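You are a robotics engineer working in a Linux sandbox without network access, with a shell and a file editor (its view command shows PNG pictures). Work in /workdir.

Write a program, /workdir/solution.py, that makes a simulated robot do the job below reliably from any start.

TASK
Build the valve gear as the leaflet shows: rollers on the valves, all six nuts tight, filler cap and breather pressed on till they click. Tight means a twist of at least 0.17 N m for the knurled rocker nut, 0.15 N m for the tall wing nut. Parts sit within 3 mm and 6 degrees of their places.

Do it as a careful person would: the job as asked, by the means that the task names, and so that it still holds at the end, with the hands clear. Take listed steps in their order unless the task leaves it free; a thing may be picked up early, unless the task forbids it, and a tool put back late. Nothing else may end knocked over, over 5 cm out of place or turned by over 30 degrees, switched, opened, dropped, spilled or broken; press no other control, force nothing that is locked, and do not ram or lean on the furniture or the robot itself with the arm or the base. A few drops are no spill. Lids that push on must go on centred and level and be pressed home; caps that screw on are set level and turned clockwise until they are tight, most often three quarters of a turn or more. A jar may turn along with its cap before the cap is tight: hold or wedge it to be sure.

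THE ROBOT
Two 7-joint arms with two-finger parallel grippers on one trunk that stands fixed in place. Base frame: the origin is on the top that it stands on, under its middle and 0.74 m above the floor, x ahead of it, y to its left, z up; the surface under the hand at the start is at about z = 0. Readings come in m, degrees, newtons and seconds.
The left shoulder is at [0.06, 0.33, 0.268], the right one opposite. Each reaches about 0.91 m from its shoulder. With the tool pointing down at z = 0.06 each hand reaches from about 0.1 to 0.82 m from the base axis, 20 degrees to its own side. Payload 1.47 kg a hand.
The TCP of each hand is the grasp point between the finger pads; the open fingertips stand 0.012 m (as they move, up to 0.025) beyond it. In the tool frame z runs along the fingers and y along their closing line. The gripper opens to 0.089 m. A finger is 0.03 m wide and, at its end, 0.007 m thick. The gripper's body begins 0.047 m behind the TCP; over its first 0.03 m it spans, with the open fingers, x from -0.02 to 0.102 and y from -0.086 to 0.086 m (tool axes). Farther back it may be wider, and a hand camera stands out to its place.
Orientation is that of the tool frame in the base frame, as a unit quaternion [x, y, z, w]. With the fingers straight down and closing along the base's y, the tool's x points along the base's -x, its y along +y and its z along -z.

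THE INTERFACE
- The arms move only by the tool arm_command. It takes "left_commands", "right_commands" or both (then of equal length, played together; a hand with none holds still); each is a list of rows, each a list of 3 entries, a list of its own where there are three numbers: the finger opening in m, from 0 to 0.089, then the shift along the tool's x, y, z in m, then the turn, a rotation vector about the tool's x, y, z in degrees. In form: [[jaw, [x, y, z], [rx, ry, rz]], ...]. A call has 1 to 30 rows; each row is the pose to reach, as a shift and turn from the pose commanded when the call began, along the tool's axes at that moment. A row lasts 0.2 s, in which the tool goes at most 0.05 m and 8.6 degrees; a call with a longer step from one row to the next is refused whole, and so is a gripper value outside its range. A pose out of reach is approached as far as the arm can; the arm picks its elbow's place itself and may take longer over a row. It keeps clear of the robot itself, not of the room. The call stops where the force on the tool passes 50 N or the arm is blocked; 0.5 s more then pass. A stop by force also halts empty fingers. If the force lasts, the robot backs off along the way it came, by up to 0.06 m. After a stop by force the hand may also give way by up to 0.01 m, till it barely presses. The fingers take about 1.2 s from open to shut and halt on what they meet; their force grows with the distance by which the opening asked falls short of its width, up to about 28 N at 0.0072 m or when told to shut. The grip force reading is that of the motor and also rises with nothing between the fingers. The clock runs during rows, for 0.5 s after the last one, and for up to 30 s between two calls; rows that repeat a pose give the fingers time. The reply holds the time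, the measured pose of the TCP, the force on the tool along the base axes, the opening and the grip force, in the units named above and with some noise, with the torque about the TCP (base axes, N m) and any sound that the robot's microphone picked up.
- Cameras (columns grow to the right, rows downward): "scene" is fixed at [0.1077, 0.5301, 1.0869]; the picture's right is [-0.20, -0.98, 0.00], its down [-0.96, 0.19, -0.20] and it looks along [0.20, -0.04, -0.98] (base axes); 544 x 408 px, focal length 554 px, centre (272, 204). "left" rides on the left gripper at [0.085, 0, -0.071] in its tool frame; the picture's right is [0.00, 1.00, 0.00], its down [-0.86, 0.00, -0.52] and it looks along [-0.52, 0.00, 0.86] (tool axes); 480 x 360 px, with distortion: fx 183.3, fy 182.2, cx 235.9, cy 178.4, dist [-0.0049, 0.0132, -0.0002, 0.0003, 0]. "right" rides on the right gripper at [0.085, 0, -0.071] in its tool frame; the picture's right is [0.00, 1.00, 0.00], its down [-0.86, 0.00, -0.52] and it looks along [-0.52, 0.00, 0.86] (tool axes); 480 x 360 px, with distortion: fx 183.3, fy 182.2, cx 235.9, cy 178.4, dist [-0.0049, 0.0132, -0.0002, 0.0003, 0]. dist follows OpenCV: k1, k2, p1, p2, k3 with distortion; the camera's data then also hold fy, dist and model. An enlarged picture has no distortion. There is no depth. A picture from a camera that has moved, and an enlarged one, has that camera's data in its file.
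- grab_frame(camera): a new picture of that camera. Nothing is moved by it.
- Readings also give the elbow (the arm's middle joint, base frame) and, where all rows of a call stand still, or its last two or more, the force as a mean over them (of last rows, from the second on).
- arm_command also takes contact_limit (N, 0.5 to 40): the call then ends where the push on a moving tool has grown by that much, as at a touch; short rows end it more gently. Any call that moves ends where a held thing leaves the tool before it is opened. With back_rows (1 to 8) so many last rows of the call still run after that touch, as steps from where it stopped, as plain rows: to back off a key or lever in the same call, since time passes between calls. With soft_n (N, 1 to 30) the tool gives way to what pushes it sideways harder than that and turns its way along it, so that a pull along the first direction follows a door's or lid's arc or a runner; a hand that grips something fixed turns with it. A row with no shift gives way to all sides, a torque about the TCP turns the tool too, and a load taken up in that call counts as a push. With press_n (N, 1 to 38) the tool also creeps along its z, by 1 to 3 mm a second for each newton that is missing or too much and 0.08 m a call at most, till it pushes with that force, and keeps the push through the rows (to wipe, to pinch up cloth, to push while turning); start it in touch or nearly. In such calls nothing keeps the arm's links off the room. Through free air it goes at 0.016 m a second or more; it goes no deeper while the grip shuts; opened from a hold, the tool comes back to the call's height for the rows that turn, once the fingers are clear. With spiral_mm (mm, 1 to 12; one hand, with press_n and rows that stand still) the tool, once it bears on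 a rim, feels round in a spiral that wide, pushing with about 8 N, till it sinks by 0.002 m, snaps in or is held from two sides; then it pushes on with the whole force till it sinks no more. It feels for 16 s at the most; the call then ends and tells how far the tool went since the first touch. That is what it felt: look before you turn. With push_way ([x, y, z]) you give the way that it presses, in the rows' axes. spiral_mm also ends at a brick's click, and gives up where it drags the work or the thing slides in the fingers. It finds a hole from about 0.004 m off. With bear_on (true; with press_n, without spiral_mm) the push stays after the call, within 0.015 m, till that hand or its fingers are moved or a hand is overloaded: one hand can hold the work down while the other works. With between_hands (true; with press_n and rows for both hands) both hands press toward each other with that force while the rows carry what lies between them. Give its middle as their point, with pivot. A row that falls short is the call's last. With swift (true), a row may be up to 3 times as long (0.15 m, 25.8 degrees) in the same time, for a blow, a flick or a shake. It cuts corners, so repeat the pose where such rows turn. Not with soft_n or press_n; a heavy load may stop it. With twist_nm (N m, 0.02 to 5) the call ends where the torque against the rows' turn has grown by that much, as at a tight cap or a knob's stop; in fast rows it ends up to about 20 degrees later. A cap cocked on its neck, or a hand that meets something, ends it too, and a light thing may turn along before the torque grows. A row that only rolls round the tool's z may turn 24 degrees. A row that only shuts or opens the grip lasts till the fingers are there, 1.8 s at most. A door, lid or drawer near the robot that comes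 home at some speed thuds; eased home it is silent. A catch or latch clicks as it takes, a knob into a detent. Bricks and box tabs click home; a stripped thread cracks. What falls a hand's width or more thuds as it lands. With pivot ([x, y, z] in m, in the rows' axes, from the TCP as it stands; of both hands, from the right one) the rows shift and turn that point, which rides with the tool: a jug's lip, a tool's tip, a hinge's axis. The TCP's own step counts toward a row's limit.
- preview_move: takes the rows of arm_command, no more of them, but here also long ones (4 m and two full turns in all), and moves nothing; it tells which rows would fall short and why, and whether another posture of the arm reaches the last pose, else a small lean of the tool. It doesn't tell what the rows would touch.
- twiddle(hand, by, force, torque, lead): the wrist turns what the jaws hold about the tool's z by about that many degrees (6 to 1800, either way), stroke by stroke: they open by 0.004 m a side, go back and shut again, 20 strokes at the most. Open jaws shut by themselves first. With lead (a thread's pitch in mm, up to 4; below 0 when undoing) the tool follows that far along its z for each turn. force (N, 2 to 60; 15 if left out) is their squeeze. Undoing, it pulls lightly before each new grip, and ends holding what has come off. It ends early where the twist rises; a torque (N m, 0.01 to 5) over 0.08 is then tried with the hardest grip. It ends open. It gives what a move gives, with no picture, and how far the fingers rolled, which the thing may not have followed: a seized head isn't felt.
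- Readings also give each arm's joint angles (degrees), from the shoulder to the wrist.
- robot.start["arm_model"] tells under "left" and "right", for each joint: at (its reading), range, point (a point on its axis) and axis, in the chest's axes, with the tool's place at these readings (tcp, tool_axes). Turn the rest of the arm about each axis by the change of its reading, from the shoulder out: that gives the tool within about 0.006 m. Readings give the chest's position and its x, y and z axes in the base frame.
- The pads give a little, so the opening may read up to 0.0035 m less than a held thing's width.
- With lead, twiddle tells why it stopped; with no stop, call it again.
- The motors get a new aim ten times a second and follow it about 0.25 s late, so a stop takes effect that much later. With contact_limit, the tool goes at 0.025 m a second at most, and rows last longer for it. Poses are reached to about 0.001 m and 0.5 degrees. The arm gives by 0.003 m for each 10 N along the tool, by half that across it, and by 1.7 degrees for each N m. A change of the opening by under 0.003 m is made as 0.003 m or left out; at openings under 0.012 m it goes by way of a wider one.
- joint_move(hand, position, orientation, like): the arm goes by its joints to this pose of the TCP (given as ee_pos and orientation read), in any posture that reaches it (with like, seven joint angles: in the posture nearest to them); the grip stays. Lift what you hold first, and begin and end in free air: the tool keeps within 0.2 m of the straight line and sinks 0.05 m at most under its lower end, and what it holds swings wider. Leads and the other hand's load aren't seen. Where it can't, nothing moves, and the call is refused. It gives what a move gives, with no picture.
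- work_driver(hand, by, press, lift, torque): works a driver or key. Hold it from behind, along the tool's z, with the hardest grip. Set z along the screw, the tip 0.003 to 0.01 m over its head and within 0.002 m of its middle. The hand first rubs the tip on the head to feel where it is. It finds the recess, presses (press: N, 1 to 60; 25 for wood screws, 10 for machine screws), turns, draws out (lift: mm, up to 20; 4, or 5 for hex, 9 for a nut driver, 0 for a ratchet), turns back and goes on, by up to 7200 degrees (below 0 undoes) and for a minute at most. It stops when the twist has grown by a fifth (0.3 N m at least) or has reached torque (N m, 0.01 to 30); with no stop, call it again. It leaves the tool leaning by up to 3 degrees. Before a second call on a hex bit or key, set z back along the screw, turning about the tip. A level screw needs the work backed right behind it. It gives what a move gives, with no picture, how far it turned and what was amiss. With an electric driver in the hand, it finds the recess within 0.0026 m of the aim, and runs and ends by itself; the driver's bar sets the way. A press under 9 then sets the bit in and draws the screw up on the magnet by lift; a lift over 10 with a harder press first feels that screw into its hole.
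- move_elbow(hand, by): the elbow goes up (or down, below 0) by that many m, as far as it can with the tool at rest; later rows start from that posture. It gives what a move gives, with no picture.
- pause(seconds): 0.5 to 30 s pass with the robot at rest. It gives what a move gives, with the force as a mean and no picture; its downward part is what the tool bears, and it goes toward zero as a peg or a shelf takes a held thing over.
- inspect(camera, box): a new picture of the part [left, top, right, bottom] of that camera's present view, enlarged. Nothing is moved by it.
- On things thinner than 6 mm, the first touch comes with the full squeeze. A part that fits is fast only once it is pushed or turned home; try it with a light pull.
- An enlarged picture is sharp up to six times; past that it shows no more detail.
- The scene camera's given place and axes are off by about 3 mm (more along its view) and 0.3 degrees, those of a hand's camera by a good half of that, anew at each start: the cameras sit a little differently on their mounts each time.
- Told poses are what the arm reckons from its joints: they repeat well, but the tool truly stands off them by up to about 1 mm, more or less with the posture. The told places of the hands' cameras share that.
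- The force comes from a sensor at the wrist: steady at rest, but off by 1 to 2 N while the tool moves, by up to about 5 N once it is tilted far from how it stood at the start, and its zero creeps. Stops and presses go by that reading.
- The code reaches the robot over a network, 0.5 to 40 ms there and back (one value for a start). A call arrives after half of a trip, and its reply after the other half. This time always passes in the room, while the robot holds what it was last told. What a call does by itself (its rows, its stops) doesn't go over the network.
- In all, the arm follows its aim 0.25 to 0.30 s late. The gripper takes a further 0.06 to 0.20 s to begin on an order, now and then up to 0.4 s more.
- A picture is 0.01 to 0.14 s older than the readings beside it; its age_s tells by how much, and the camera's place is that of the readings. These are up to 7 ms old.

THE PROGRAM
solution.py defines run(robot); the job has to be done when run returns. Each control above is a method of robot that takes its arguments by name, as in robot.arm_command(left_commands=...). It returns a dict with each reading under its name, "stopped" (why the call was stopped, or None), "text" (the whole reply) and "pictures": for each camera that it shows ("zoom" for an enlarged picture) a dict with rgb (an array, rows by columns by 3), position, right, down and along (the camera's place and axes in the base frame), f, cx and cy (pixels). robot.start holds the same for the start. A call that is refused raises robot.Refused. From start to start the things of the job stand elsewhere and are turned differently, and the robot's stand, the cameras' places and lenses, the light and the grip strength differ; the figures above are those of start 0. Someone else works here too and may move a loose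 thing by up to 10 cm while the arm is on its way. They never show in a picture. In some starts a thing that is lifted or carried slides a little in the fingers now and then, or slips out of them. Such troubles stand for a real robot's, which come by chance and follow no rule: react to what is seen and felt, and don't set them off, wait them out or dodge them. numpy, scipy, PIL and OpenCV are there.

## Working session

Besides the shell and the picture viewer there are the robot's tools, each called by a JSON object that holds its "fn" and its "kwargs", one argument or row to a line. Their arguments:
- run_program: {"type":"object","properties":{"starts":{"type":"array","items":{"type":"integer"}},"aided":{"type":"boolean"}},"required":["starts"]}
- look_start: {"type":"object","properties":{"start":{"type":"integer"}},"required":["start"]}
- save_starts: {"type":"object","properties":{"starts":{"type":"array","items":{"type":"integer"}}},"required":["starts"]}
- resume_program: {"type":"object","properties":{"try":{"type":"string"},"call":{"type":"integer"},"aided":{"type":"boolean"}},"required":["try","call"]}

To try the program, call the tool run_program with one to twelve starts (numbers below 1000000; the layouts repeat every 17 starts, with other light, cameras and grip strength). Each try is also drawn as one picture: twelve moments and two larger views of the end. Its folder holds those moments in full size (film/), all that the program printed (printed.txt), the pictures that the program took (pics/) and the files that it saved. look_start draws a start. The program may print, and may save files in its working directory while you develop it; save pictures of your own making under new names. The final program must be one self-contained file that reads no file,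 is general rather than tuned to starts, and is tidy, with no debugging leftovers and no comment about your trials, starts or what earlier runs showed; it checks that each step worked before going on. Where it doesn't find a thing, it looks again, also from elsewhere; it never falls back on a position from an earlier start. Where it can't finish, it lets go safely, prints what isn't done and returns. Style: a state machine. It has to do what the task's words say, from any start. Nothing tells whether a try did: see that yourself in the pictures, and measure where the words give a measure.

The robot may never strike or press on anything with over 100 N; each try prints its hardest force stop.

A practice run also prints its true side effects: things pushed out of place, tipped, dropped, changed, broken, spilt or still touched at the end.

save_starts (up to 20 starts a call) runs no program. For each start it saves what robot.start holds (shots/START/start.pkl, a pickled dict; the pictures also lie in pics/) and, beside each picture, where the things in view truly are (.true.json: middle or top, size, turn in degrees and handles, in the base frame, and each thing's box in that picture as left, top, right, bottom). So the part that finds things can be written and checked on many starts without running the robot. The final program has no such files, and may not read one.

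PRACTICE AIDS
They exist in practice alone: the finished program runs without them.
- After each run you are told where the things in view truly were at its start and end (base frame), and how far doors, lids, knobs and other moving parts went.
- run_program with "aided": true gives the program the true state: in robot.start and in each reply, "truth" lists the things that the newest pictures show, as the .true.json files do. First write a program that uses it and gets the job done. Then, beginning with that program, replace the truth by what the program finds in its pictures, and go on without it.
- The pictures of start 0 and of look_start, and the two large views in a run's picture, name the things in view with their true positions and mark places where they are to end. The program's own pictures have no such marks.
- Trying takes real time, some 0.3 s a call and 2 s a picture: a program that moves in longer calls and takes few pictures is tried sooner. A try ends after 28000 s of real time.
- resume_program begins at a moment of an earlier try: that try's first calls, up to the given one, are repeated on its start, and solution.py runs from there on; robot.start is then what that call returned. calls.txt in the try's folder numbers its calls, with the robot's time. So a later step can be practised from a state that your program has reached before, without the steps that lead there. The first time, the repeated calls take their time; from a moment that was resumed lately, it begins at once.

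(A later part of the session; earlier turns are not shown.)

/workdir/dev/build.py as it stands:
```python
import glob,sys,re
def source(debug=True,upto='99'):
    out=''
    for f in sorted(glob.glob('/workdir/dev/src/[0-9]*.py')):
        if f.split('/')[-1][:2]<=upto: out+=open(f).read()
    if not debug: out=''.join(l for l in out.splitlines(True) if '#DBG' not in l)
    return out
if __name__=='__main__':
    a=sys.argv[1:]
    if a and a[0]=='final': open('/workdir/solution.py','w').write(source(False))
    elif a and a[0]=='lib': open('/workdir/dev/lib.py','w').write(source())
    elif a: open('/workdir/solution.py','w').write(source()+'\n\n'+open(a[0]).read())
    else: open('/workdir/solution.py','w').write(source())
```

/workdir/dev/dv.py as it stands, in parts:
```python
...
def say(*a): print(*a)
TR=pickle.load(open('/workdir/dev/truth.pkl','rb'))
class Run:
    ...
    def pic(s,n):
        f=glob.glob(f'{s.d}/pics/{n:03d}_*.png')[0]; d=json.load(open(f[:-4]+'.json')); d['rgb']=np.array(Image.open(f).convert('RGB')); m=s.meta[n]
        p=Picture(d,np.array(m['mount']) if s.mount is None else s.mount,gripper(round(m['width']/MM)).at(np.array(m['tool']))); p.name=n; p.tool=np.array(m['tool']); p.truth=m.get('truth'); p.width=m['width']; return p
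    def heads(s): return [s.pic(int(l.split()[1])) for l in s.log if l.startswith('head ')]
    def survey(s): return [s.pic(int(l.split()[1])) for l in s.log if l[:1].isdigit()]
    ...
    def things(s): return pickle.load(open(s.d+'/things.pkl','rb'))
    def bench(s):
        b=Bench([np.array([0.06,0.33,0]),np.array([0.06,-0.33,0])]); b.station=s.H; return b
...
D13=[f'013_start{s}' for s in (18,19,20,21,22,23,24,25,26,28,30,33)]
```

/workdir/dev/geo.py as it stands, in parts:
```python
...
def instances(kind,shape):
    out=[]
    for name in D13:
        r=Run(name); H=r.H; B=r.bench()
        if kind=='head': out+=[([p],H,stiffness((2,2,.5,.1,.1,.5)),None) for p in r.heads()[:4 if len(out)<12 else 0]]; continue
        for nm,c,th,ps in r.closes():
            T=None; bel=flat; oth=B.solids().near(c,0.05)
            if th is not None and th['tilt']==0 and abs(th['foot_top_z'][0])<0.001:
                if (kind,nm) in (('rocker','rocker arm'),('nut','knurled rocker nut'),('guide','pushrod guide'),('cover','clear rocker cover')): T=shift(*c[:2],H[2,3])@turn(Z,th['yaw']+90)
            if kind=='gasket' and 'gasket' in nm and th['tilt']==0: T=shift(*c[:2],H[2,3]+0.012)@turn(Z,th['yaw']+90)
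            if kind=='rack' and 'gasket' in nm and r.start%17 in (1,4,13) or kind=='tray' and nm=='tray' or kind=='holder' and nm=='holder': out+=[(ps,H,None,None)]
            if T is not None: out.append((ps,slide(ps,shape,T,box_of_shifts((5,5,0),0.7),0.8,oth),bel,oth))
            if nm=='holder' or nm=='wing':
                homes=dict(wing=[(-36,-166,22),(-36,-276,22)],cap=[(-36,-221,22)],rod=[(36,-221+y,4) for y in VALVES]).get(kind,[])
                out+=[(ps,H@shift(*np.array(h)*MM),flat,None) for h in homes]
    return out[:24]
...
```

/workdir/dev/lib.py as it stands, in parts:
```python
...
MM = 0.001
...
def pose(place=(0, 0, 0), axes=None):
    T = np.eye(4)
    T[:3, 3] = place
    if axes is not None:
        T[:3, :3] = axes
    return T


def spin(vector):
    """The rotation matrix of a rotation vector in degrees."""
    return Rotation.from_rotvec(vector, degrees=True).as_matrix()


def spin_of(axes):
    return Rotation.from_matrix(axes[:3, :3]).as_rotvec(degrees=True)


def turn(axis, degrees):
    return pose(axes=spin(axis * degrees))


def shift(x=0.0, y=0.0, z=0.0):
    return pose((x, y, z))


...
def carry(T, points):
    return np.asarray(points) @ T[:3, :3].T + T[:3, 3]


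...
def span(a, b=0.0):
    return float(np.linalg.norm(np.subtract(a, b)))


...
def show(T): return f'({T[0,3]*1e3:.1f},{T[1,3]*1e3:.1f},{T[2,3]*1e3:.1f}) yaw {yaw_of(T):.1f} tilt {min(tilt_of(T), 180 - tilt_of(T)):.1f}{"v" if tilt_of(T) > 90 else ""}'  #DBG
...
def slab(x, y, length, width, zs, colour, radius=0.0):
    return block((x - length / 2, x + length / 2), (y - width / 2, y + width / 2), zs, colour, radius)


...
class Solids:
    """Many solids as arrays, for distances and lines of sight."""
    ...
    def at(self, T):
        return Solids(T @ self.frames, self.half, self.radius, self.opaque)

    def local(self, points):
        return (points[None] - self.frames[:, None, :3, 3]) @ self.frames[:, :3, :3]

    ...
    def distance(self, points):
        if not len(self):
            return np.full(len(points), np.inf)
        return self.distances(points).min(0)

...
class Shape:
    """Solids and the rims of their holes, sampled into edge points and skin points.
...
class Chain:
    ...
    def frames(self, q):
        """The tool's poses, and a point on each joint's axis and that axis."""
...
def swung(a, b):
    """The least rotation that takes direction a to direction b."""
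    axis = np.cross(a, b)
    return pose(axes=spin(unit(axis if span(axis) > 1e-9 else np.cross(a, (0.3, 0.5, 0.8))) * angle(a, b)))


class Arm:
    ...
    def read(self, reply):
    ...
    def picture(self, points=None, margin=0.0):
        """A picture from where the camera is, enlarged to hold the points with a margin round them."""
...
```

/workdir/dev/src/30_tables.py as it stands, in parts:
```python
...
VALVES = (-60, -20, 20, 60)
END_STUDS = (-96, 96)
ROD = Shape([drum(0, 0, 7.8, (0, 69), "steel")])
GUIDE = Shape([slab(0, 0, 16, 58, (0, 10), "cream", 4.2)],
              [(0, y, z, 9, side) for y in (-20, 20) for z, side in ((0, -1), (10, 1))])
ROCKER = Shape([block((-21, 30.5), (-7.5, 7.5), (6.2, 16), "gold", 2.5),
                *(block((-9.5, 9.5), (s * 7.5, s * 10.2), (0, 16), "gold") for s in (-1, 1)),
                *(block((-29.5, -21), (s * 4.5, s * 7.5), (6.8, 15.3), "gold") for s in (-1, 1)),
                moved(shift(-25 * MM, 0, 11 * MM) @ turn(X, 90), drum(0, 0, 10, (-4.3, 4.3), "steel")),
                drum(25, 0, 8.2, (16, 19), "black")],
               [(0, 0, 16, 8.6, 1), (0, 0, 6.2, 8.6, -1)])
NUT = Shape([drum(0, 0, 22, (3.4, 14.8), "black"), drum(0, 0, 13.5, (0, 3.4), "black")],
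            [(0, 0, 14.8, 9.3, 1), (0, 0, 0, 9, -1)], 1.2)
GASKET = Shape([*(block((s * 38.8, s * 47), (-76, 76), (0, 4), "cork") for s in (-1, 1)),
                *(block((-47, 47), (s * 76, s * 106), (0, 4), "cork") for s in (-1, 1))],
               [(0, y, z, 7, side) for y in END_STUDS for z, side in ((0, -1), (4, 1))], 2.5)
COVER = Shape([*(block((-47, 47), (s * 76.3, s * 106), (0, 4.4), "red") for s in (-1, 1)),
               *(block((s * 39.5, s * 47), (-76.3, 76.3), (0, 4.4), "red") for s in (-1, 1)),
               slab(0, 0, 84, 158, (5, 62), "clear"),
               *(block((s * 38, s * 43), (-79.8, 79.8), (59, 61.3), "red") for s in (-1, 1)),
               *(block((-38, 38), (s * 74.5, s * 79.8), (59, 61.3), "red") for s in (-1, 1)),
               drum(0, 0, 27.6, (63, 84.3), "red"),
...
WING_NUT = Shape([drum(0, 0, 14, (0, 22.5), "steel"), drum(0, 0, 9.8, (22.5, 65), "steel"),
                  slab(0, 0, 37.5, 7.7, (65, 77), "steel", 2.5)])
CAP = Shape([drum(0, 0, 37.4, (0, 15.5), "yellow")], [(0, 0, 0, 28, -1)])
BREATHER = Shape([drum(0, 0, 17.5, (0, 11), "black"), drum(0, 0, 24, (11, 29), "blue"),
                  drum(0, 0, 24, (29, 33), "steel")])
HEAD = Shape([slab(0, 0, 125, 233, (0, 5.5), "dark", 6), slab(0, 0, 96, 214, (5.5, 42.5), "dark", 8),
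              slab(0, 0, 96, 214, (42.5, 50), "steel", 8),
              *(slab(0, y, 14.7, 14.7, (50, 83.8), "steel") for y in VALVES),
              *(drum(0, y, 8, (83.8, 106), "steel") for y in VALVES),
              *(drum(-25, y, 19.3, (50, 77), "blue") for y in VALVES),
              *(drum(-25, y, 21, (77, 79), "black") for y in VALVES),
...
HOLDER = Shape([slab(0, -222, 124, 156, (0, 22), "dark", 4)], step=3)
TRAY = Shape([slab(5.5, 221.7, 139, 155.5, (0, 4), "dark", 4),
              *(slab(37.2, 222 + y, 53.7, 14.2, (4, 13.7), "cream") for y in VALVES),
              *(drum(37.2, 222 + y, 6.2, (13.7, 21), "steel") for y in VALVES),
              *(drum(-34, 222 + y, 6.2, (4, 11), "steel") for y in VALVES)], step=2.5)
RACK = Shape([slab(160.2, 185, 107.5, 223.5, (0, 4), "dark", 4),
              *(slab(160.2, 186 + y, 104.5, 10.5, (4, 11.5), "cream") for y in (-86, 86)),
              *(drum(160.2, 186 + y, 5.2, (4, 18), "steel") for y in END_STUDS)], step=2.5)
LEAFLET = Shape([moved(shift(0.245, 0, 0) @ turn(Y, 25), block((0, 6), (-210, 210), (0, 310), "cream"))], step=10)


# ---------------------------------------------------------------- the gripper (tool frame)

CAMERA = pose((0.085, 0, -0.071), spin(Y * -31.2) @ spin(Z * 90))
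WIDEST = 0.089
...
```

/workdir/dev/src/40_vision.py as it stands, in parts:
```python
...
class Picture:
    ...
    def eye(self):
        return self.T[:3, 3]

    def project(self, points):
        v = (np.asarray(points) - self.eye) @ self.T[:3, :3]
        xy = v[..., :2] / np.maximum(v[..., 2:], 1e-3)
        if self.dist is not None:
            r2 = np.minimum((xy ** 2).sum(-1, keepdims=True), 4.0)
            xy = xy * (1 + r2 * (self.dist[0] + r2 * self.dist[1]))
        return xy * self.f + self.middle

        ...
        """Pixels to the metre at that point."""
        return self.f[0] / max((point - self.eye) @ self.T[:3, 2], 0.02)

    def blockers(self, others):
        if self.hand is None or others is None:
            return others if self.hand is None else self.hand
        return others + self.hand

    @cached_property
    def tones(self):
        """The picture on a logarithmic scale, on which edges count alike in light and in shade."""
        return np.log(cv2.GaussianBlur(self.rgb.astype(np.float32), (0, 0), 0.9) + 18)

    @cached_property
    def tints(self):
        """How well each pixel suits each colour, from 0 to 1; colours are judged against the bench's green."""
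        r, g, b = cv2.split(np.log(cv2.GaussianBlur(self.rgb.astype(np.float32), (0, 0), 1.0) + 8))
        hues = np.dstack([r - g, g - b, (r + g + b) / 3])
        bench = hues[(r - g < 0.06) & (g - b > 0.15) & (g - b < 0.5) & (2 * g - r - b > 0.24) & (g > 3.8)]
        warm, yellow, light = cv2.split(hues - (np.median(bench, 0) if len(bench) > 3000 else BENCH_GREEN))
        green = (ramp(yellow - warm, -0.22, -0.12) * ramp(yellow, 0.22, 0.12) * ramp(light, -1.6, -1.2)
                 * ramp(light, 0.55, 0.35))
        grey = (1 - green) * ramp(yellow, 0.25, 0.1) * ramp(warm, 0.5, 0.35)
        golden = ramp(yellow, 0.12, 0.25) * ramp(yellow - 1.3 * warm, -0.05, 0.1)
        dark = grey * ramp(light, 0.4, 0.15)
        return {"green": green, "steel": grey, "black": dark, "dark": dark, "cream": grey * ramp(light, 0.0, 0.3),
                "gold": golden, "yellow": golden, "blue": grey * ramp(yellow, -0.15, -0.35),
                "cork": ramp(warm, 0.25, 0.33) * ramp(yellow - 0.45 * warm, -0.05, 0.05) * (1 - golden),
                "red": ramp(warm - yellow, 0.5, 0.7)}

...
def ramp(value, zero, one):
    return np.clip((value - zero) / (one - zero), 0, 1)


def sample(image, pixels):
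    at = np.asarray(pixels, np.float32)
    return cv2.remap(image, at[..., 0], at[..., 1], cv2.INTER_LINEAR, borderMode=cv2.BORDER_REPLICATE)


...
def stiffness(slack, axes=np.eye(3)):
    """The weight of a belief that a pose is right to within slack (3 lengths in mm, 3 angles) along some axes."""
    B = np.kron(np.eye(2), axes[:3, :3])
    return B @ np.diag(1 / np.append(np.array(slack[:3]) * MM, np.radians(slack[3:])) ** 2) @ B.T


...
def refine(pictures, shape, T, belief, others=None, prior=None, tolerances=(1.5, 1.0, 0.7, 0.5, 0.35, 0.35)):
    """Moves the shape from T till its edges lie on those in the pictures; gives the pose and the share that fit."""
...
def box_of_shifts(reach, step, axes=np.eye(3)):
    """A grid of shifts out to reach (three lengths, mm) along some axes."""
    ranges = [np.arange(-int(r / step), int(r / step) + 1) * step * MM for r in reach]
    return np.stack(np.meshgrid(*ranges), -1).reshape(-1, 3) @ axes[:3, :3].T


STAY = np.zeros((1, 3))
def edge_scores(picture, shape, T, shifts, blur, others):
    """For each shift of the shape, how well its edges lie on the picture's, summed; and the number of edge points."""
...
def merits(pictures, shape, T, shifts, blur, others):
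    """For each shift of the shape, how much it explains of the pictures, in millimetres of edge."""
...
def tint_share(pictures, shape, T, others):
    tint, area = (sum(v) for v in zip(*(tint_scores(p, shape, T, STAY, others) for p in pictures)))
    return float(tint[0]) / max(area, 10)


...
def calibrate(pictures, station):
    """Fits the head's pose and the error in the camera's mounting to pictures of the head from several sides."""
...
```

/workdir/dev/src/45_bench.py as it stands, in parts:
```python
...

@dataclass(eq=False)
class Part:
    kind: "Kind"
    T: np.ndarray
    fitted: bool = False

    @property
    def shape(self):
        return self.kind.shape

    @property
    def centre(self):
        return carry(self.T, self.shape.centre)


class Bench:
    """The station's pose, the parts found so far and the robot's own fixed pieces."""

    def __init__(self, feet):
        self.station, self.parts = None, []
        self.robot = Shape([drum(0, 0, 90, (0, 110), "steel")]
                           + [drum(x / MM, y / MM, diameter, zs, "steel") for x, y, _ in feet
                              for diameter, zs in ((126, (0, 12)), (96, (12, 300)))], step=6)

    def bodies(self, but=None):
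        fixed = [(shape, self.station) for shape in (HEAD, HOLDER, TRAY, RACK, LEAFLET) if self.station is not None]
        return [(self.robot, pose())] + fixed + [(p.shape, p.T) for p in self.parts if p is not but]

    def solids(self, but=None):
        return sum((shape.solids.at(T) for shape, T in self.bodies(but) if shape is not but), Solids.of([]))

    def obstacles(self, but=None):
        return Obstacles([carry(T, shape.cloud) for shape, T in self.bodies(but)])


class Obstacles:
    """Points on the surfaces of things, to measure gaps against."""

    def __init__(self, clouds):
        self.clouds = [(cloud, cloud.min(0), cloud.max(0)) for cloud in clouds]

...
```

View /workdir/v/a.png

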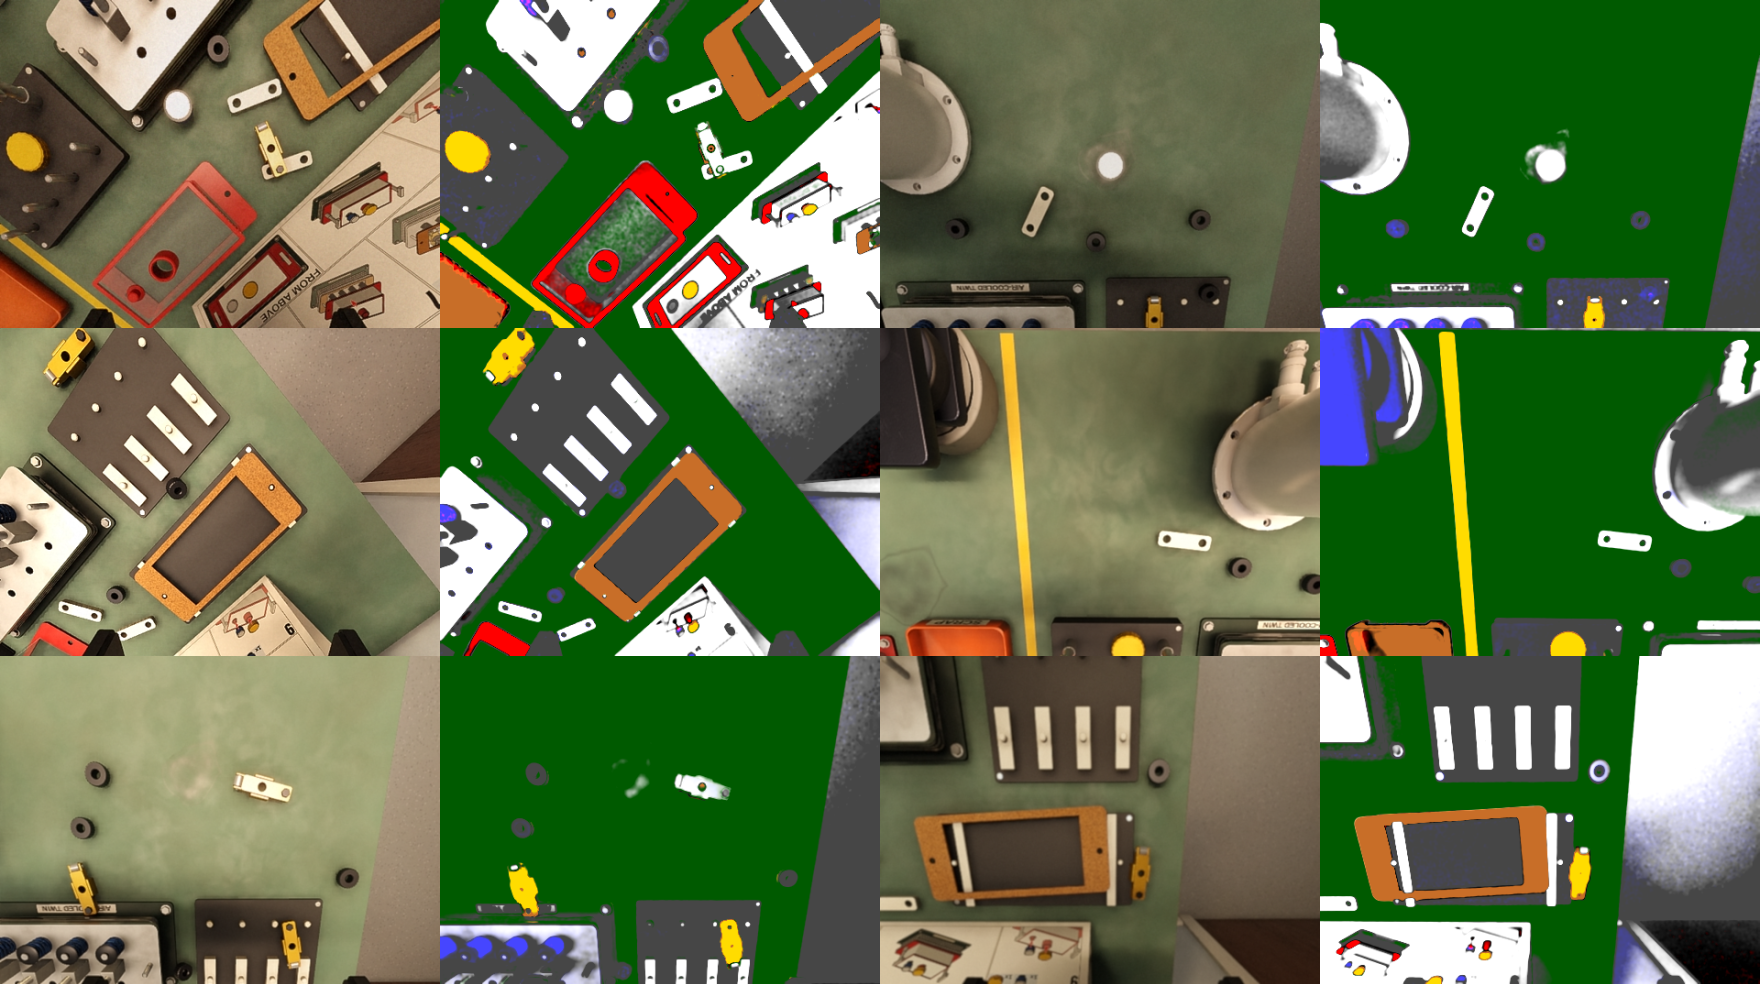

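```bash
cd /workdir; python3 - <<'E'
f='dev/src/40_vision.py'; s=open(f).read()
a=s.index('        dark = grey * ramp'); b=s.index('    @cached_property\n    def ridges')
s=s[:a]+'''        dark, glare = grey * ramp(light, 0.4, 0.15), 0.7 * ramp(light, 0.35, 0.55)
        return {"green": green, "steel": grey, "dark": dark, "black": np.maximum(dark, 0.55 * grey),
                "cream": grey * ramp(light, -0.1, 0.2), "gold": np.maximum(golden, glare), "yellow": golden,
                "blue": grey * ramp(yellow, 0.1, -0.35), "red": ramp(warm - yellow, 0.3, 0.6),
                "cork": ramp(warm, 0.25, 0.33) * ramp(yellow - 0.45 * warm, -0.05, 0.05) * (1 - golden)}

'''+s[b:]
open(f,'w').write(s)
f='dev/src/30_tables.py'; s=open(f).read()
s=s.replace('slab(0, 0, 96, 214, (42.5, 50), "steel", 8)','slab(0, 0, 96, 214, (42.5, 50), "cream", 8)')
s=s.replace('''

# ---------------------------------------------------------------- the gripper''','''

@dataclass(eq=False)
class Kind:
    """A kind of part.

    seats: where parts of the kind are fitted (station frame); homes: where they stand ready, if they have a stand.
    twins: turns that leave it as it was, besides any turn about z if it is round.
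    rests: the ways it can lie; leans: by how many degrees it may lean on something.
    """
    name: str
    shape: Shape
    tint: str
    seats: list
    rests: list
    leans: tuple = ()
    twins: tuple = ()
    is_round: bool = False
    homes: list = field(default_factory=list)


def places(x, ys, z):
    return [shift(x * MM, y * MM, z * MM) for y in ys]


UPRIGHT, ON_SIDE, OTHER_SIDE, OVERTURNED = (turn(X, a) for a in (0, 90, -90, 180))
HALF_TURN = turn(Z, 180)
ANY_WAY = [UPRIGHT, ON_SIDE, OVERTURNED]

RODS = Kind("pushrod", ROD, "steel", places(25, VALVES, 14.5), [ON_SIDE], (10,), (OVERTURNED,), True,
            places(36, (-281, -241, -201, -161), 4.5))
GUIDES = Kind("pushrod guide", GUIDE, "cream", places(25, (-40, 40), 50), [UPRIGHT, turn(Y, 90)], (18,),
              (HALF_TURN, OVERTURNED, HALF_TURN @ OVERTURNED))
ROCKERS = Kind("rocker", ROCKER, "gold", places(0, VALVES, 77.8), ANY_WAY + [OTHER_SIDE], (18,))
NUTS = Kind("knurled nut", NUT, "black", places(0, VALVES, 94), ANY_WAY, (20, 40), is_round=True)
GASKETS = Kind("gasket", GASKET, "cork", places(0, [0], 50), [UPRIGHT], (5,),
               (HALF_TURN, OVERTURNED, HALF_TURN @ OVERTURNED))
COVERS = Kind("cover", COVER, "red", places(0, [0], 54), [UPRIGHT], (5,))
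WING_NUTS = Kind("wing nut", WING_NUT, "steel", places(0, END_STUDS, 58.4), [ON_SIDE], (10,), (HALF_TURN,),
                 homes=places(-36, (-276, -166), 22))
BREATHERS = Kind("breather", BREATHER, "steel", places(0, [-52], 118), ANY_WAY, (15, 30), is_round=True)
CAPS = Kind("filler cap", CAP, "yellow", places(0, [0], 126), ANY_WAY, (15,), is_round=True)
LEAFLET_ORDER = (RODS, GUIDES, ROCKERS, NUTS, GASKETS, COVERS, WING_NUTS, BREATHERS, CAPS)


# ---------------------------------------------------------------- the gripper''')
open(f,'w').write(s)
E
cat > dev/src/47_search.py <<'E'


# ---------------------------------------------------------------- finding things in pictures

def find_station(picture):
    """The station's pose in a wide picture, or None: first by its light and dark plates, then by their edges."""
    plates = [(HEAD.list[2], "cream"), *((shape.list[0], "dark") for shape in (HOLDER, TRAY))]
    spots = [(carry(s.T, [(x * s.half[0], y * s.half[1], s.half[2]) for x in (-0.8, 0, 0.8) for y in (-0.8, -0.3, 0.3, 0.8)]),
              tint) for s, tint in plates]
    spots.append((np.array([(x, y, 0) for x in (-0.09, 0.09) for y in np.arange(-0.3, 0.31, 0.1)]), "green"))
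    grid = box_of_shifts((240, 560, 0), 10) + (0.36, 0.2, 0)
    guesses = []
    for yaw in range(-180, 180, 10):
        pixels = [picture.project(grid[:, None] + carry(turn(Z, yaw), points)) for points, _ in spots]
        scores = sum((sample(picture.tints[tint], at) * picture.inside(at)).mean(1) for at, (_, tint) in zip(pixels, spots))
        guesses.append((scores.max(), pose(grid[scores.argmax()]) @ turn(Z, yaw)))
    shifts, found = box_of_shifts((24, 24, 0), 3), []
    for _, guess in sorted(guesses, key=lambda g: -g[0])[:3]:
        for T in (guess @ turn(Z, d) for d in (-4, -2, 0, 2, 4)):
            scores = merits([picture], STATION, T, shifts, 3, None)
            found.append((scores.max(), pose(shifts[scores.argmax()]) @ T))
    T, share = refine([picture], STATION, max(found, key=lambda f: f[0])[1], stiffness((5, 5, 1, 0.2, 0.2, 2)),
                      tolerances=(3, 2, 1.5, 1.5))
    say('station', show(T), round(share, 2), round(tint_share([picture], STATION, T, None), 2))  #DBG
    return T if share > 0.3 and tint_share([picture], STATION, T, None) > 0.6 else None


def centred(shape, turned, centre):
    return pose(centre - carry(turned, shape.centre), turned[:3, :3])


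def orientations(kind):
    """Each way in which the kind can lie, in steps round the vertical."""
    step = min(20.0, np.degrees(5 * MM / kind.shape.reach))
    return [turn(Z, yaw) @ rest for rest in kind.rests
            for yaw in ([0] if kind.is_round and abs(rest[2, 2]) > 0.5
                        else np.arange(0, 180 if kind.twins and kind is not WING_NUTS else 360, step))]


def best_shifts(pictures, shape, poses, shifts, blur, others, count):
    """The best few of the poses, each moved by the shift that suits it."""
    found = []
    for T in poses:
        scores = merits(pictures, shape, T, shifts, blur, others)
        found.append((scores.max(), pose(shifts[scores.argmax()]) @ T))
    return [T for _, T in sorted(found, key=lambda f: -f[0])[:count]]


@dataclass
class Fit:
    """A kind of part at a pose, with how much it explains and the shares of its edges and colour that are there."""
    kind: Kind
    T: np.ndarray
    merit: float
    edges: float
    tint: float

    @staticmethod
    def of(pictures, kind, T, belief, others, **options):
        T, edges = refine(pictures, kind.shape, T, belief, others, **options)
        return Fit(kind, T, merits(pictures, kind.shape, T, STAY, 0.7, others)[0], edges,
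                   tint_share(pictures, kind.shape, T, others))

    @property
    def is_good(self):
        return self.edges > 0.3 and self.tint > 0.5


def rough_fit(picture, kind, pixel, reach, bench, others):
    """The best pose of a part that lies flat about where a pixel of one picture points."""
    poses = [bench.resting(kind.shape, turned, picture, pixel) for turned in orientations(kind)]
    step = max(2.0, reach / 6)
    best = best_shifts([picture], kind.shape, poses, box_of_shifts((reach, reach, 0), step), 0.8 * step, others, 2)
    belief = stiffness((4, 4, 1, 4, 4, 8))
    return max((Fit.of([picture], kind, T, belief, others, tolerances=(2, 1.5, 1, 0.8)) for T in best),
               key=lambda fit: fit.merit)


def full_fit(pictures, kind, centre, bench, others):
    """The best pose of a part near a point, whichever way it lies or leans, from pictures of several sides."""
    shape = kind.shape
    poses = [centred(shape, turned, centre) for turned in orientations(kind)]
    poses = best_shifts(pictures, shape, poses, box_of_shifts((9, 9, 9), 3), 2.2, others, 3)
    leaning = [centred(shape, pose(axes=spin(spin(Z * way) @ X * lean) @ T[:3, :3]), carry(T, shape.centre))
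               for T in poses for lean in kind.leans for way in range(0, 360, 45)]
    poses += best_shifts(pictures, shape, leaning, box_of_shifts((4, 4, 4), 2), 1.3, others, 3)
    fit = max((Fit.of(pictures, kind, T, stiffness((5, 5, 5, 12, 12, 12)), others,
                      tolerances=(2, 1.5, 1, 0.7, 0.5, 0.5, 0.4)) for T in poses), key=lambda fit: fit.merit)
    flat = Fit.of(pictures, kind, bench.levelled(shape, fit.T), stiffness((2, 2, 0.4, 0.3, 0.3, 3)), others,
                  tolerances=(1, 0.6, 0.4, 0.4))
    return flat if flat.merit > 0.95 * fit.merit else fit


def silhouette(picture, solids, grown=0.0):
    """The polygons that some solids cover in a picture."""
    around = np.radians(np.arange(15, 360, 30))
    ring = np.column_stack([np.cos(around), np.sin(around), 0 * around])
    for frame, half, radius in zip(solids.frames, solids.half, solids.radius):
        rim = np.sign(ring) * (half - radius) + (radius + grown) * ring
        points = carry(frame, np.vstack([rim + (half[2] + grown) * Z, rim - (half[2] + grown) * Z]))
        points = points[(points - picture.eye) @ picture.T[:3, 2] > 0.01]
        yield cv2.convexHull(np.clip(picture.project(points), -9000, 9000).astype(np.int32)) if len(points) else None


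def unexplained(picture, bench):
    """The pixels that show neither the bench top nor anything known on it."""
    odd = 1 - picture.tints["green"]
    for shape in (RACK, TRAY, HOLDER, HEAD):
        for solid, polygon in zip(shape.list, silhouette(picture, shape.solids.at(bench.station))):
            if polygon is not None:
                inside = cv2.fillConvexPoly(np.zeros(odd.shape, np.uint8), polygon, 1) > 0
                odd[inside] = np.minimum(1 - picture.tints["green"], 1 - picture.tints[solid.colour])[inside]
    known = sum((part.shape.solids.at(part.T) for part in bench.parts),
                bench.robot.solids + LEAFLET.solids.at(bench.station) + picture.hand)
    odd = (odd > 0.5).astype(np.uint8)
    for polygon in silhouette(picture, known, 2.5 * MM):
        if polygon is not None:
            cv2.fillConvexPoly(odd, polygon, 0)
    return odd


def blobs(picture, mask, thinnest):
    """The middle pixel, length and width (mm) and pixels of each blob that is wholly in the picture."""
    scale = picture.f[0] / picture.eye[2] * MM
    size = 2 * int(thinnest * scale / 2) + 1
    mask = cv2.morphologyEx(mask, cv2.MORPH_OPEN, cv2.getStructuringElement(cv2.MORPH_ELLIPSE, (size, size)))
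    for contour in cv2.findContours(mask, cv2.RETR_EXTERNAL, cv2.CHAIN_APPROX_SIMPLE)[0]:
        middle, sides, _ = cv2.minAreaRect(contour)
        if picture.inside(contour[:, 0], 1).all():
            on_bench = picture.eye - picture.ray(middle) * picture.eye[2] / picture.ray(middle)[2]
            yield np.array(middle), max(sides) / picture.scale(on_bench) / MM, min(sides) / picture.scale(on_bench) / MM


def rings_on_plates(picture, bench, others):
    """Pixels at which a nut's outline shows on or beside the dark plates, where its colour does not stand out."""
    shifts = box_of_shifts((24, 24, 0), 1.5)
    for x, y in itertools.product(np.arange(-0.06, 0.22, 0.045), np.arange(-0.3, 0.32, 0.045)):
        centre = carry(bench.station, (x, y, 0))
        T = pose(centre + bench.floor(centre) * Z)
        if picture.inside(picture.project(T[:3, 3]), -20):
            scores, count = edge_scores(picture, NUT, T, shifts, 1.0 * MM, None)
            centre = carry(T, NUT.centre) + shifts[scores.argmax()]
            if count > 30 and scores.max() > 0.3 * count and others.distance(centre[None] + 0.005 * Z)[0] > 0.003:
                yield picture.project(centre)


def spot(picture, bench, kinds):
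    """Adds to the bench the parts of these kinds that the picture shows and that are not yet known."""
    tried = []

    def attempt(pixel, length, choice):
        if not choice or any(span(pixel, p) < 3 and k == choice for p, k in tried):
            return False
        tried.append((pixel, choice))
        others = bench.solids()
        fit = max((rough_fit(picture, kind, pixel, 6 + min(18.0, abs(length / 2 - kind.shape.reach / MM)), bench, others)
                   for kind in choice), key=lambda fit: fit.merit * fit.is_good)
        new = fit.is_good and all(span(part.centre[:2], carry(fit.T, fit.kind.shape.centre)[:2]) > 0.01
                                  for part in bench.parts if not part.fitted)
        say('   spot', picture.name, pixel.round(), round(length), fit.kind.name, show(fit.T), round(fit.merit), round(fit.edges, 2), round(fit.tint, 2), new)  #DBG
        if new:
            bench.parts.append(Part(fit.kind, fit.T, edges=fit.edges))
        return new

    for kind in kinds:
        size = 2 * kind.shape.reach / MM
        if kind.tint in ("cork", "red", "gold", "yellow"):
            mask = unexplained(picture, bench) & (picture.tints[kind.tint] > 0.8)
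            for pixel, length, width in blobs(picture, cv2.dilate(mask, np.ones((3, 3))), 2 if size > 100 else 6):
                if 0.6 * size < length < 1.3 * size and 0.2 * size < width:
                    attempt(pixel, length, [kind])
    for _ in range(3):
        if not any([attempt(pixel, length, [k for k in kinds if k.shape.reach < 0.05 and length > 0.6 * k.shape.reach / MM])
                    for pixel, length, _ in blobs(picture, unexplained(picture, bench), 5) if 12 < length < 130]):
            break
    if NUTS in kinds:
        for pixel in list(rings_on_plates(picture, bench, bench.solids())):
            attempt(pixel, 26, [NUTS])
E
python3 - <<'E'
f='/workdir/dev/src/45_bench.py'; s=open(f).read()
s=s.replace('''    kind: "Kind"
    T: np.ndarray
    fitted: bool = False
''','''    kind: Kind
    T: np.ndarray
    edges: float = 0.0  # the share of its edges that were seen when it was found
    measured: bool = False
    fitted: bool = False
''')
s=s.replace('''    def obstacles(self, but=None):''','''    def floor(self, point):
        """The height of the bench, or of the plate on it, under a point."""
        plates = Solids.of([HEAD.list[0], HEAD.list[2], HOLDER.list[0], *TRAY.list[:5], *RACK.list[:3]]).at(self.station)
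        under = (np.abs(plates.local(point[None]))[:, 0, :2] < plates.half[:, :2]).all(1)
        return max((plates.frames[:, 2, 3] + plates.half[:, 2])[under], default=0.0)

    def levelled(self, shape, T):
        """The pose nearest to T in which the shape lies squarely on the floor under it."""
        up = max(np.vstack([T[:3, :3].T, -T[:3, :3].T]), key=lambda axis: axis[2])
        T = centred(shape, swung(up, Z) @ pose(axes=T[:3, :3]), carry(T, shape.centre))
        return shift(z=self.floor(carry(T, shape.centre)) - carry(T, shape.cloud)[:, 2].min()) @ T

    def resting(self, shape, turned, picture, pixel):
        """The pose of a shape, turned so, whose centre a pixel shows if it lies on the floor."""
        ray, height = picture.ray(pixel), carry(turned, shape.centre)[2] - carry(turned, shape.cloud)[:, 2].min()
        centre = picture.eye + ray * (height - picture.eye[2]) / ray[2]
        return centred(shape, turned, centre + ray * self.floor(centre) / ray[2])

    def obstacles(self, but=None):''')
open(f,'w').write(s)
f='/workdir/dev/src/30_tables.py'; s=open(f).read()
s=s.replace("LEAFLET = Shape","STATION = Shape(HEAD.list + HOLDER.list + TRAY.list, step=4)\nLEAFLET = Shape")
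open(f,'w').write(s)
E
cat > /tmp/a.py <<'E'
from dv import *
for n in D13:
    r=Run(n); r.mount=pose(); p=r.pic(min(r.meta)); t=time.time(); T=find_station(p); print(n,show(r.H),round(time.time()-t,1))
E
./py /tmp/a.py
```

```text
station (294.1,388.5,-0.5) yaw -0.0 tilt 0.1 0.54 0.83
013_start18 (290.7,391.2,0.0) yaw -0.1 tilt 0.2 1.3
station (240.2,41.7,0.2) yaw -0.2 tilt 0.1 0.59 0.88
013_start19 (240.7,41.6,0.1) yaw -0.2 tilt 0.1 1.1
station (289.4,489.7,0.0) yaw 0.2 tilt 0.1 0.49 0.82
013_start20 (289.4,490.7,0.2) yaw -0.0 tilt 0.1 1.1
station (240.1,442.7,-0.5) yaw 0.2 tilt 0.1 0.53 0.87
013_start21 (240.5,441.9,0.1) yaw 0.1 tilt 0.1 1.0
station (290.4,191.9,0.5) yaw -0.1 tilt 0.1 0.57 0.82
013_start22 (290.4,191.1,0.1) yaw -0.2 tilt 0.1 1.1
station (291.2,391.2,-0.2) yaw -0.0 tilt 0.0 0.55 0.86
013_start23 (290.0,391.6,0.2) yaw -0.2 tilt 0.2 1.1
station (291.0,394.5,0.3) yaw 0.3 tilt 0.0 0.54 0.82
013_start24 (289.1,393.5,0.3) yaw 0.1 tilt 0.1 1.1
station (290.1,290.4,-0.1) yaw 0.3 tilt 0.0 0.58 0.83
013_start25 (289.1,292.4,0.0) yaw 0.1 tilt 0.1 1.0
station (238.4,548.6,0.5) yaw 0.2 tilt 0.2 0.52 0.8
013_start26 (239.3,543.5,0.1) yaw 0.3 tilt 0.1 1.0
station (237.5,343.7,0.8) yaw 0.3 tilt 0.1 0.56 0.88
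013_start28 (239.6,341.2,0.1) yaw 0.0 tilt 0.1 1.0
station (292.7,494.7,0.4) yaw 0.2 tilt 0.1 0.47 0.83
013_start30 (291.0,493.3,0.3) yaw 0.0 tilt 0.1 1.1
station (290.6,192.7,0.2) yaw 0.0 tilt 0.1 0.63 0.87
013_start33 (289.7,193.6,0.0) yaw 0.0 tilt 0.1 1.0
```

```bash
cd /workdir; cat > /tmp/a.py <<'E'
from dv import *
import dv
for n in D13:
    r=Run(n); r.mount=pose(); H0=shift(*TR[r.start%17]['H'],0)
    dv.say=lambda *a:None
    H,m=calibrate(r.heads(),H0); pickle.dump((H,m),open(r.d+'/cal.pkl','wb')); print(n,show(H),'truth',show(H0),(m[:3,3]*1e3).round(1),spin_of(m).round(2))
print(TR[4].keys()); print(Run('013_start21').things()[0])
E
./py /tmp/a.py
cat > dev/e_spot.py <<'E'
from dv import *
import dv
NAMES={'rocker arm':ROCKERS,'knurled rocker nut':NUTS,'pushrod guide':GUIDES,'cork gasket':GASKETS,'clear rocker cover':COVERS}
for n in (sys.argv[1:] or D13):
    r=Run(n); b=r.bench(); t=time.time()
    dv.say=lambda *a:print(*a,file=open('/tmp/spot.log','a')); dv.say('==',n)
    b.parts=[Part(k,r.H@h) for k in (RODS,WING_NUTS) for h in k.homes]
    spot(r.pic(min(r.meta)),b,[COVERS,GASKETS])
    for p in r.survey(): spot(p,b,[COVERS,GASKETS,ROCKERS,CAPS,GUIDES,NUTS,BREATHERS])
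    parts=[p for p in b.parts if p.kind not in (RODS,WING_NUTS)]; out=[]; errs=[]; eg=[]
    for th in r.things():
        k=NAMES.get(th['name'])
        if not k: continue
        c=[p for p in parts if p.kind is k and span(p.centre[:2],th['centre'][:2])<0.012]
        if c: parts.remove(c[0]); errs.append(span(c[0].centre[:2],th['centre'][:2])*1e3); eg.append(c[0].edges)
        else: out.append(f"MISS {k.name} {th['centre']} tilt {th['tilt']}")
    print(n,f'{time.time()-t:.0f}s maxerr {max(errs):.1f} minedges {min(eg):.2f}',out,[f'{p.kind.name[:8]} {(p.centre*1e3).round()} {p.edges:.2f}' for p in parts])
E
rm -f /tmp/spot.log; (./py dev/e_spot.py 013_start{18,19,20,21,22,23} > /tmp/o1 2>&1 & ./py dev/e_spot.py 013_start{24,25,26,28,30,33} > /tmp/o2 2>&1; wait); cat /tmp/o1 /tmp/o2
```

```text
013_start18 (290.9,391.2,0.1) yaw -0.1 tilt 0.2 truth (290.0,391.0,0.0) yaw 0.0 tilt 0.0 [ 0.6 -1.3 -2.3] [ 0.08 -0.01 -0.08]
013_start19 (240.8,41.6,0.2) yaw -0.2 tilt 0.0 truth (240.0,42.0,0.0) yaw 0.0 tilt 0.0 [0.1 0.1 0.4] [ 0.04 -0.   -0.06]
013_start20 (289.6,490.7,0.3) yaw -0.0 tilt 0.1 truth (290.0,491.0,0.0) yaw 0.0 tilt 0.0 [ 0.2 -0.5  0.1] [-0.07  0.03  0.02]
013_start21 (240.7,441.9,0.1) yaw 0.1 tilt 0.0 truth (240.0,441.0,0.0) yaw 0.0 tilt 0.0 [-1.  -0.3 -0.7] [-0.06  0.04  0.05]
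013_start22 (290.6,191.1,0.1) yaw -0.2 tilt 0.1 truth (290.0,191.0,0.0) yaw 0.0 tilt 0.0 [-0.8  0.   0.7] [ 0.07 -0.01 -0.06]
013_start23 (290.1,391.6,0.3) yaw -0.2 tilt 0.1 truth (290.0,392.0,0.0) yaw 0.0 tilt 0.0 [ 0.9  0.1 -0.5] [ 0.1   0.02 -0.03]
013_start24 (289.3,393.5,0.3) yaw 0.1 tilt 0.0 truth (290.0,391.0,0.0) yaw 0.0 tilt 0.0 [-0.9 -1.8  2.4] [0.03 0.07 0.07]
013_start25 (289.3,292.4,0.1) yaw 0.1 tilt 0.0 truth (290.0,292.0,0.0) yaw 0.0 tilt 0.0 [ 1.7 -0.3 -1. ] [0.06 0.01 0.03]
013_start26 (239.5,543.5,0.1) yaw 0.3 tilt 0.0 truth (240.0,541.0,0.0) yaw 0.0 tilt 0.0 [-2.1  0.3 -0.4] [-0.01 -0.17 -0.06]
013_start28 (239.9,341.3,0.2) yaw 0.1 tilt 0.1 truth (240.0,341.0,0.0) yaw 0.0 tilt 0.0 [-0.2  1.   1.5] [-0.12 -0.19 -0.01]
013_start30 (291.1,493.3,0.3) yaw 0.0 tilt 0.0 truth (290.0,492.0,0.0) yaw 0.0 tilt 0.0 [ 0.5 -1.3  0.8] [ 0.05 -0.03 -0.01]
013_start33 (289.8,193.6,0.1) yaw -0.0 tilt 0.0 truth (290.0,191.0,0.0) yaw 0.0 tilt 0.0 [ 0.1 -0.8 -0.9] [-0.02  0.02  0.01]
dict_keys(['H', 'things'])
{'name': 'pushrod', 'centre': [0.276, 0.28, 0.039], 'size': [0.008, 0.008, 0.07], 'yaw': -90.0, 'tilt': 0, 'foot_top_z': [0.004, 0.074]}
013_start18 17s maxerr 6.0 minedges 0.36 ['MISS rocker [0.117, 0.477, 0.01] tilt 0', 'MISS rocker [0.273, 0.643, 0.014] tilt 0', 'MISS gasket [0.424, 0.613, 0.01] tilt 7'] ['gasket [428. 596.   6.] 0.50', 'gasket [337. -41.   3.] 0.32', 'pushrod  [118. 478.   8.] 0.65', 'pushrod  [565. 170.   8.] 0.71', 'breather [355. 299.  17.] 0.50', 'knurled  [  7. 304.  11.] 0.31', 'pushrod  [-19. 328.   5.] 0.32']
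013_start19 21s maxerr 3.4 minedges 0.53 ['MISS rocker [0.098, 0.131, 0.01] tilt 0'] ['pushrod  [198. 119.  55.] 0.44', 'pushrod  [ 99. 133.   8.] 0.69', 'pushrod  [-12. 329.   5.] 0.39', 'knurled  [211. 105.  57.] 0.37', 'knurled  [189. 153.  17.] 0.39', 'breather [320. 109.  18.] 0.61', 'pushrod  [288. -36.  58.] 0.33', 'knurled  [ 274. -105.   33.] 0.51', 'knurled  [ 475. -218.   11.] 0.35', 'filler c [ 205. -177.   30.] 0.90', 'knurled  [ -11. -349.   11.] 0.31', 'pushrod  [ -11. -327.    5.] 0.30', 'knurled  [291. -70.  17.] 0.36', 'pushrod  [273. 327.  18.] 0.52', 'pushrod  [-10. 303.   8.] 0.41', 'breather [267. 142.  18.] 0.83', 'knurled  [285. 118.  61.] 0.47', 'knurled  [290. 145.  17.] 0.55', 'knurled  [353. 127.  15.] 0.32']
013_start20 18s maxerr 3.4 minedges 0.40 ['MISS rocker [0.281, 0.738, 0.017] tilt 4', 'MISS pushrod guide [0.473, 0.514, 0.005] tilt 0'] ['gasket [336.  64.   3.] 0.38', 'knurled  [277. 355.   7.] 0.33', 'knurled  [335. 601.  58.] 0.34', 'knurled  [397. 500.  11.] 0.86', 'knurled  [466. 529.  11.] 0.44', 'knurled  [479. 506.  11.] 0.71', 'knurled  [478. 495.  11.] 0.61', 'knurled  [478. 616.  11.] 0.38', 'filler c [252. 268.  31.] 0.91', 'breather [ 46. -62.  17.] 0.31', 'breather [ 47. -48.  17.] 0.33', 'knurled  [336. 439.  61.] 0.37', 'pushrod  [  6. 316.   6.] 0.32', 'breather [  1. 348.  17.] 0.31']
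013_start21 33s maxerr 3.5 minedges 0.41 ['MISS gasket [0.392, 0.575, 0.01] tilt 5'] ['gasket [396. 593.   6.] 0.50', 'gasket [286.  41.   2.] 0.48', 'knurled  [243. 545.  61.] 0.50', 'breather [221. 427.  62.] 0.43', 'breather [214. 507.  66.] 0.39', 'pushrod  [194. 465.  58.] 0.67', 'knurled  [215. 466.  61.] 0.36', 'knurled  [210. 404.  61.] 0.49', 'pushrod  [220. 543.  55.] 0.48', 'pushrod  [379. 548.  20.] 0.57', 'pushrod  [355. 712.   8.] 0.47', 'knurled  [289. 551.  57.] 0.34', 'knurled  [273. 711.  15.] 0.30', 'pushrod  [514. 202.   8.] 0.60', 'filler c [231. 230.  30.] 0.86', 'knurled  [289. 334.  13.] 0.44', 'breather [312. 374.  18.] 0.61', 'knurled  [367. 456.  12.] 0.51', 'knurled  [438. 522.  15.] 0.52', 'pushrod  [182. 426.  14.] 0.89', 'knurled  [-14. 348.  11.] 0.36', 'pushrod  [-11. 327.   5.] 0.37', 'pushrod  [ -6. 304.   5.] 0.38', 'knurled  [357. 522.  15.] 0.57']
013_start22 14s maxerr 3.1 minedges 0.42 ['MISS rocker [0.328, 0.435, 0.018] tilt 0', 'MISS rocker [0.089, 0.123, 0.01] tilt 0'] ['breather [204. 106.  17.] 0.50', 'pushrod  [ 90. 122.   5.] 0.54', 'knurled  [268. 254.  61.] 0.40', 'knurled  [330. 434.  21.] 0.50', 'knurled  [528. 395.  11.] 0.46', 'pushrod  [ -2. 351.   8.] 0.40', 'knurled  [62. 61. 11.] 0.61', 'knurled  [494. 269.  15.] 0.33']
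013_start23 21s maxerr 4.0 minedges 0.43 ['MISS rocker [0.134, 0.527, 0.01] tilt 0'] ['gasket [336. -11.   2.] 0.46', 'breather [263. 336.  67.] 0.60', 'breather [263. 415.  67.] 0.52', 'pushrod  [136. 525.   5.] 0.51', 'knurled  [238. 503.  17.] 0.50', 'breather [335. 502.  67.] 0.35', 'knurled  [316. 514.  61.] 0.30', 'knurled  [305. 514.  61.] 0.37', 'pushrod  [327. 557.  19.] 0.32', 'breather [403. 370.  17.] 0.47', 'knurled  [338. 284.  13.] 0.51', 'knurled  [458. 547.  11.] 0.72', 'pushrod  [231. 395.  14.] 0.58', 'pushrod  [-19. 330.   5.] 0.31', 'pushrod  [563. 180.   8.] 0.80', 'filler c [262. 171.  30.] 0.88', 'knurled  [236. 283.  17.] 0.56', 'knurled  [340.  96.  33.] 0.52']
013_start24 15s maxerr 4.7 minedges 0.46 ['MISS rocker [0.274, 0.596, 0.016] tilt 4'] ['gasket [338. -34.   3.] 0.32', 'breather [ 94. 541.  19.] 0.86', 'knurled  [ 84. 526.  11.] 0.31', 'filler c [276. 165.  30.] 0.83', 'knurled  [337. 285.  13.] 0.50', 'knurled  [240. 357.  17.] 0.31', 'pushrod  [-16. 330.   5.] 0.39', 'knurled  [  6. 307.  11.] 0.34', 'knurled  [229. 567.  15.] 0.51', 'knurled  [229. 633.  15.] 0.42', 'knurled  [405. 472.  15.] 0.33']
013_start25 18s maxerr 3.7 minedges 0.51 ['MISS rocker [0.328, 0.495, 0.018] tilt 0'] ['gasket [ 314. -139.    3.] 0.33', 'knurled  [300. 499.  21.] 0.37', 'breather [245. 429.  17.] 0.44', 'knurled  [244. 269.  16.] 0.53', 'pushrod  [ -2. 348.   8.] 0.40', 'breather [336. 404.  67.] 0.36', 'knurled  [370. 361.  11.] 0.58', 'filler c [252.  66.  30.] 0.92', 'breather [-18. 357.  12.] 0.30', 'knurled  [-34. 326.  11.] 0.36', 'knurled  [332. 182.  17.] 0.36', 'breather [-28. -27.  17.] 0.51']
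013_start26 22s maxerr 3.7 minedges 0.47 ['MISS rocker [0.054, 0.762, 0.01] tilt 0', 'MISS rocker [0.326, 0.491, 0.01] tilt 0', 'MISS cover [0.383, 0.328, 0.043] tilt 0'] ['gasket [287. 120.   2.] 0.45', 'breather [214. 530.  67.] 0.34', 'breather [259. 746.  21.] 0.37', 'breather [214. 609.  66.] 0.32', 'breather [214. 569.  66.] 0.47', 'pushrod  [ 55. 764.   8.] 0.66', 'pushrod  [218. 645.  55.] 0.41', 'knurled  [205. 514.  61.] 0.40', 'knurled  [288. 771.  15.] 0.48', 'pushrod  [325. 494.   9.] 0.45', 'knurled  [367. 341.  11.] 0.47', 'filler c [245. 233.  19.] 0.32', 'filler c [221. 322.  30.] 0.83', 'breather [214. 486.  67.] 0.49', 'knurled  [189. 249.  11.] 0.61', 'breather [ 99. 448.  18.] 0.79', 'pushrod  [-12. 303.   5.] 0.39']
013_start28 30s maxerr 2.7 minedges 0.51 ['MISS knurled nut [0.323, 0.525, 0.009] tilt 24'] ['knurled  [253. 292.  61.] 0.70', 'knurled  [240. 400.  60.] 0.44', 'breather [326. 527.  16.] 0.51', 'knurled  [287. 453.  58.] 0.37', 'knurled  [296. 511.  26.] 0.43', 'knurled  [291. 569.  15.] 0.49', 'pushrod  [514. 108.   8.] 0.60', 'breather [270. 244.  22.] 0.73', 'breather [315. 364.  17.] 0.35', 'knurled  [324. 307.  11.] 0.35', 'filler c [203. 125.  30.] 0.93', 'breather [ 54. -35.  12.] 0.38', 'filler c [-73.  10.  19.] 0.45', 'breather [ 54. -64.  12.] 0.36', 'breather [ 53. -80.  12.] 0.34', 'pushrod  [528. 131.   8.] 0.76', 'pushrod  [552. 139.   8.] 0.77', 'knurled  [290. 226.  17.] 0.34', 'knurled  [-32. 324.   9.] 0.39', 'knurled  [-11. 348.  11.] 0.33', 'pushrod  [  8. 299.   8.] 0.36', 'knurled  [356. 420.  16.] 0.32']
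013_start30 20s maxerr 7.3 minedges 0.47 ['MISS rocker [0.084, 0.521, 0.01] tilt 0', 'MISS knurled nut [0.383, 0.485, 0.008] tilt 0', 'MISS knurled nut [0.357, 0.813, 0.008] tilt 0'] ['gasket [338.  70.   3.] 0.42', 'breather [153. 596.  19.] 0.60', 'pushrod  [ 84. 523.   5.] 0.52', 'breather [361. 813.  17.] 0.61', 'filler c [281. 270.  31.] 0.84', 'knurled  [541. 578.  11.] 0.30', 'breather [387. 483.  17.] 0.54', 'knurled  [499. 477.  11.] 0.43', 'breather [ 51. -88.  12.] 0.30', 'breather [ 47. -61.  12.] 0.36', 'breather [-16. 319.  15.] 0.40', 'knurled  [ -1. 346.  11.] 0.40']
013_start33 20s maxerr 2.6 minedges 0.52 ['MISS rocker [0.13, 0.423, 0.01] tilt 0'] ['gasket [ 318. -236.    2.] 0.37', 'breather [214.  85.  18.] 0.41', 'breather [ 47. -31.  16.] 0.40', 'breather [-23. 331.  12.] 0.34', 'breather [ 41. -75.  12.] 0.36', 'knurled  [348. 179.  61.] 0.42', 'knurled  [459. 228.  11.] 0.39', 'breather [238. 225.  18.] 0.48', 'pushrod  [132. 421.   5.] 0.49', 'breather [-21. 306.  12.] 0.62', 'pushrod  [332. 114.  55.] 0.41', 'breather [337.  92.  66.] 0.40', 'pushrod  [62. 54.  8.] 0.61', 'knurled  [341. 444.  26.] 0.47']
```

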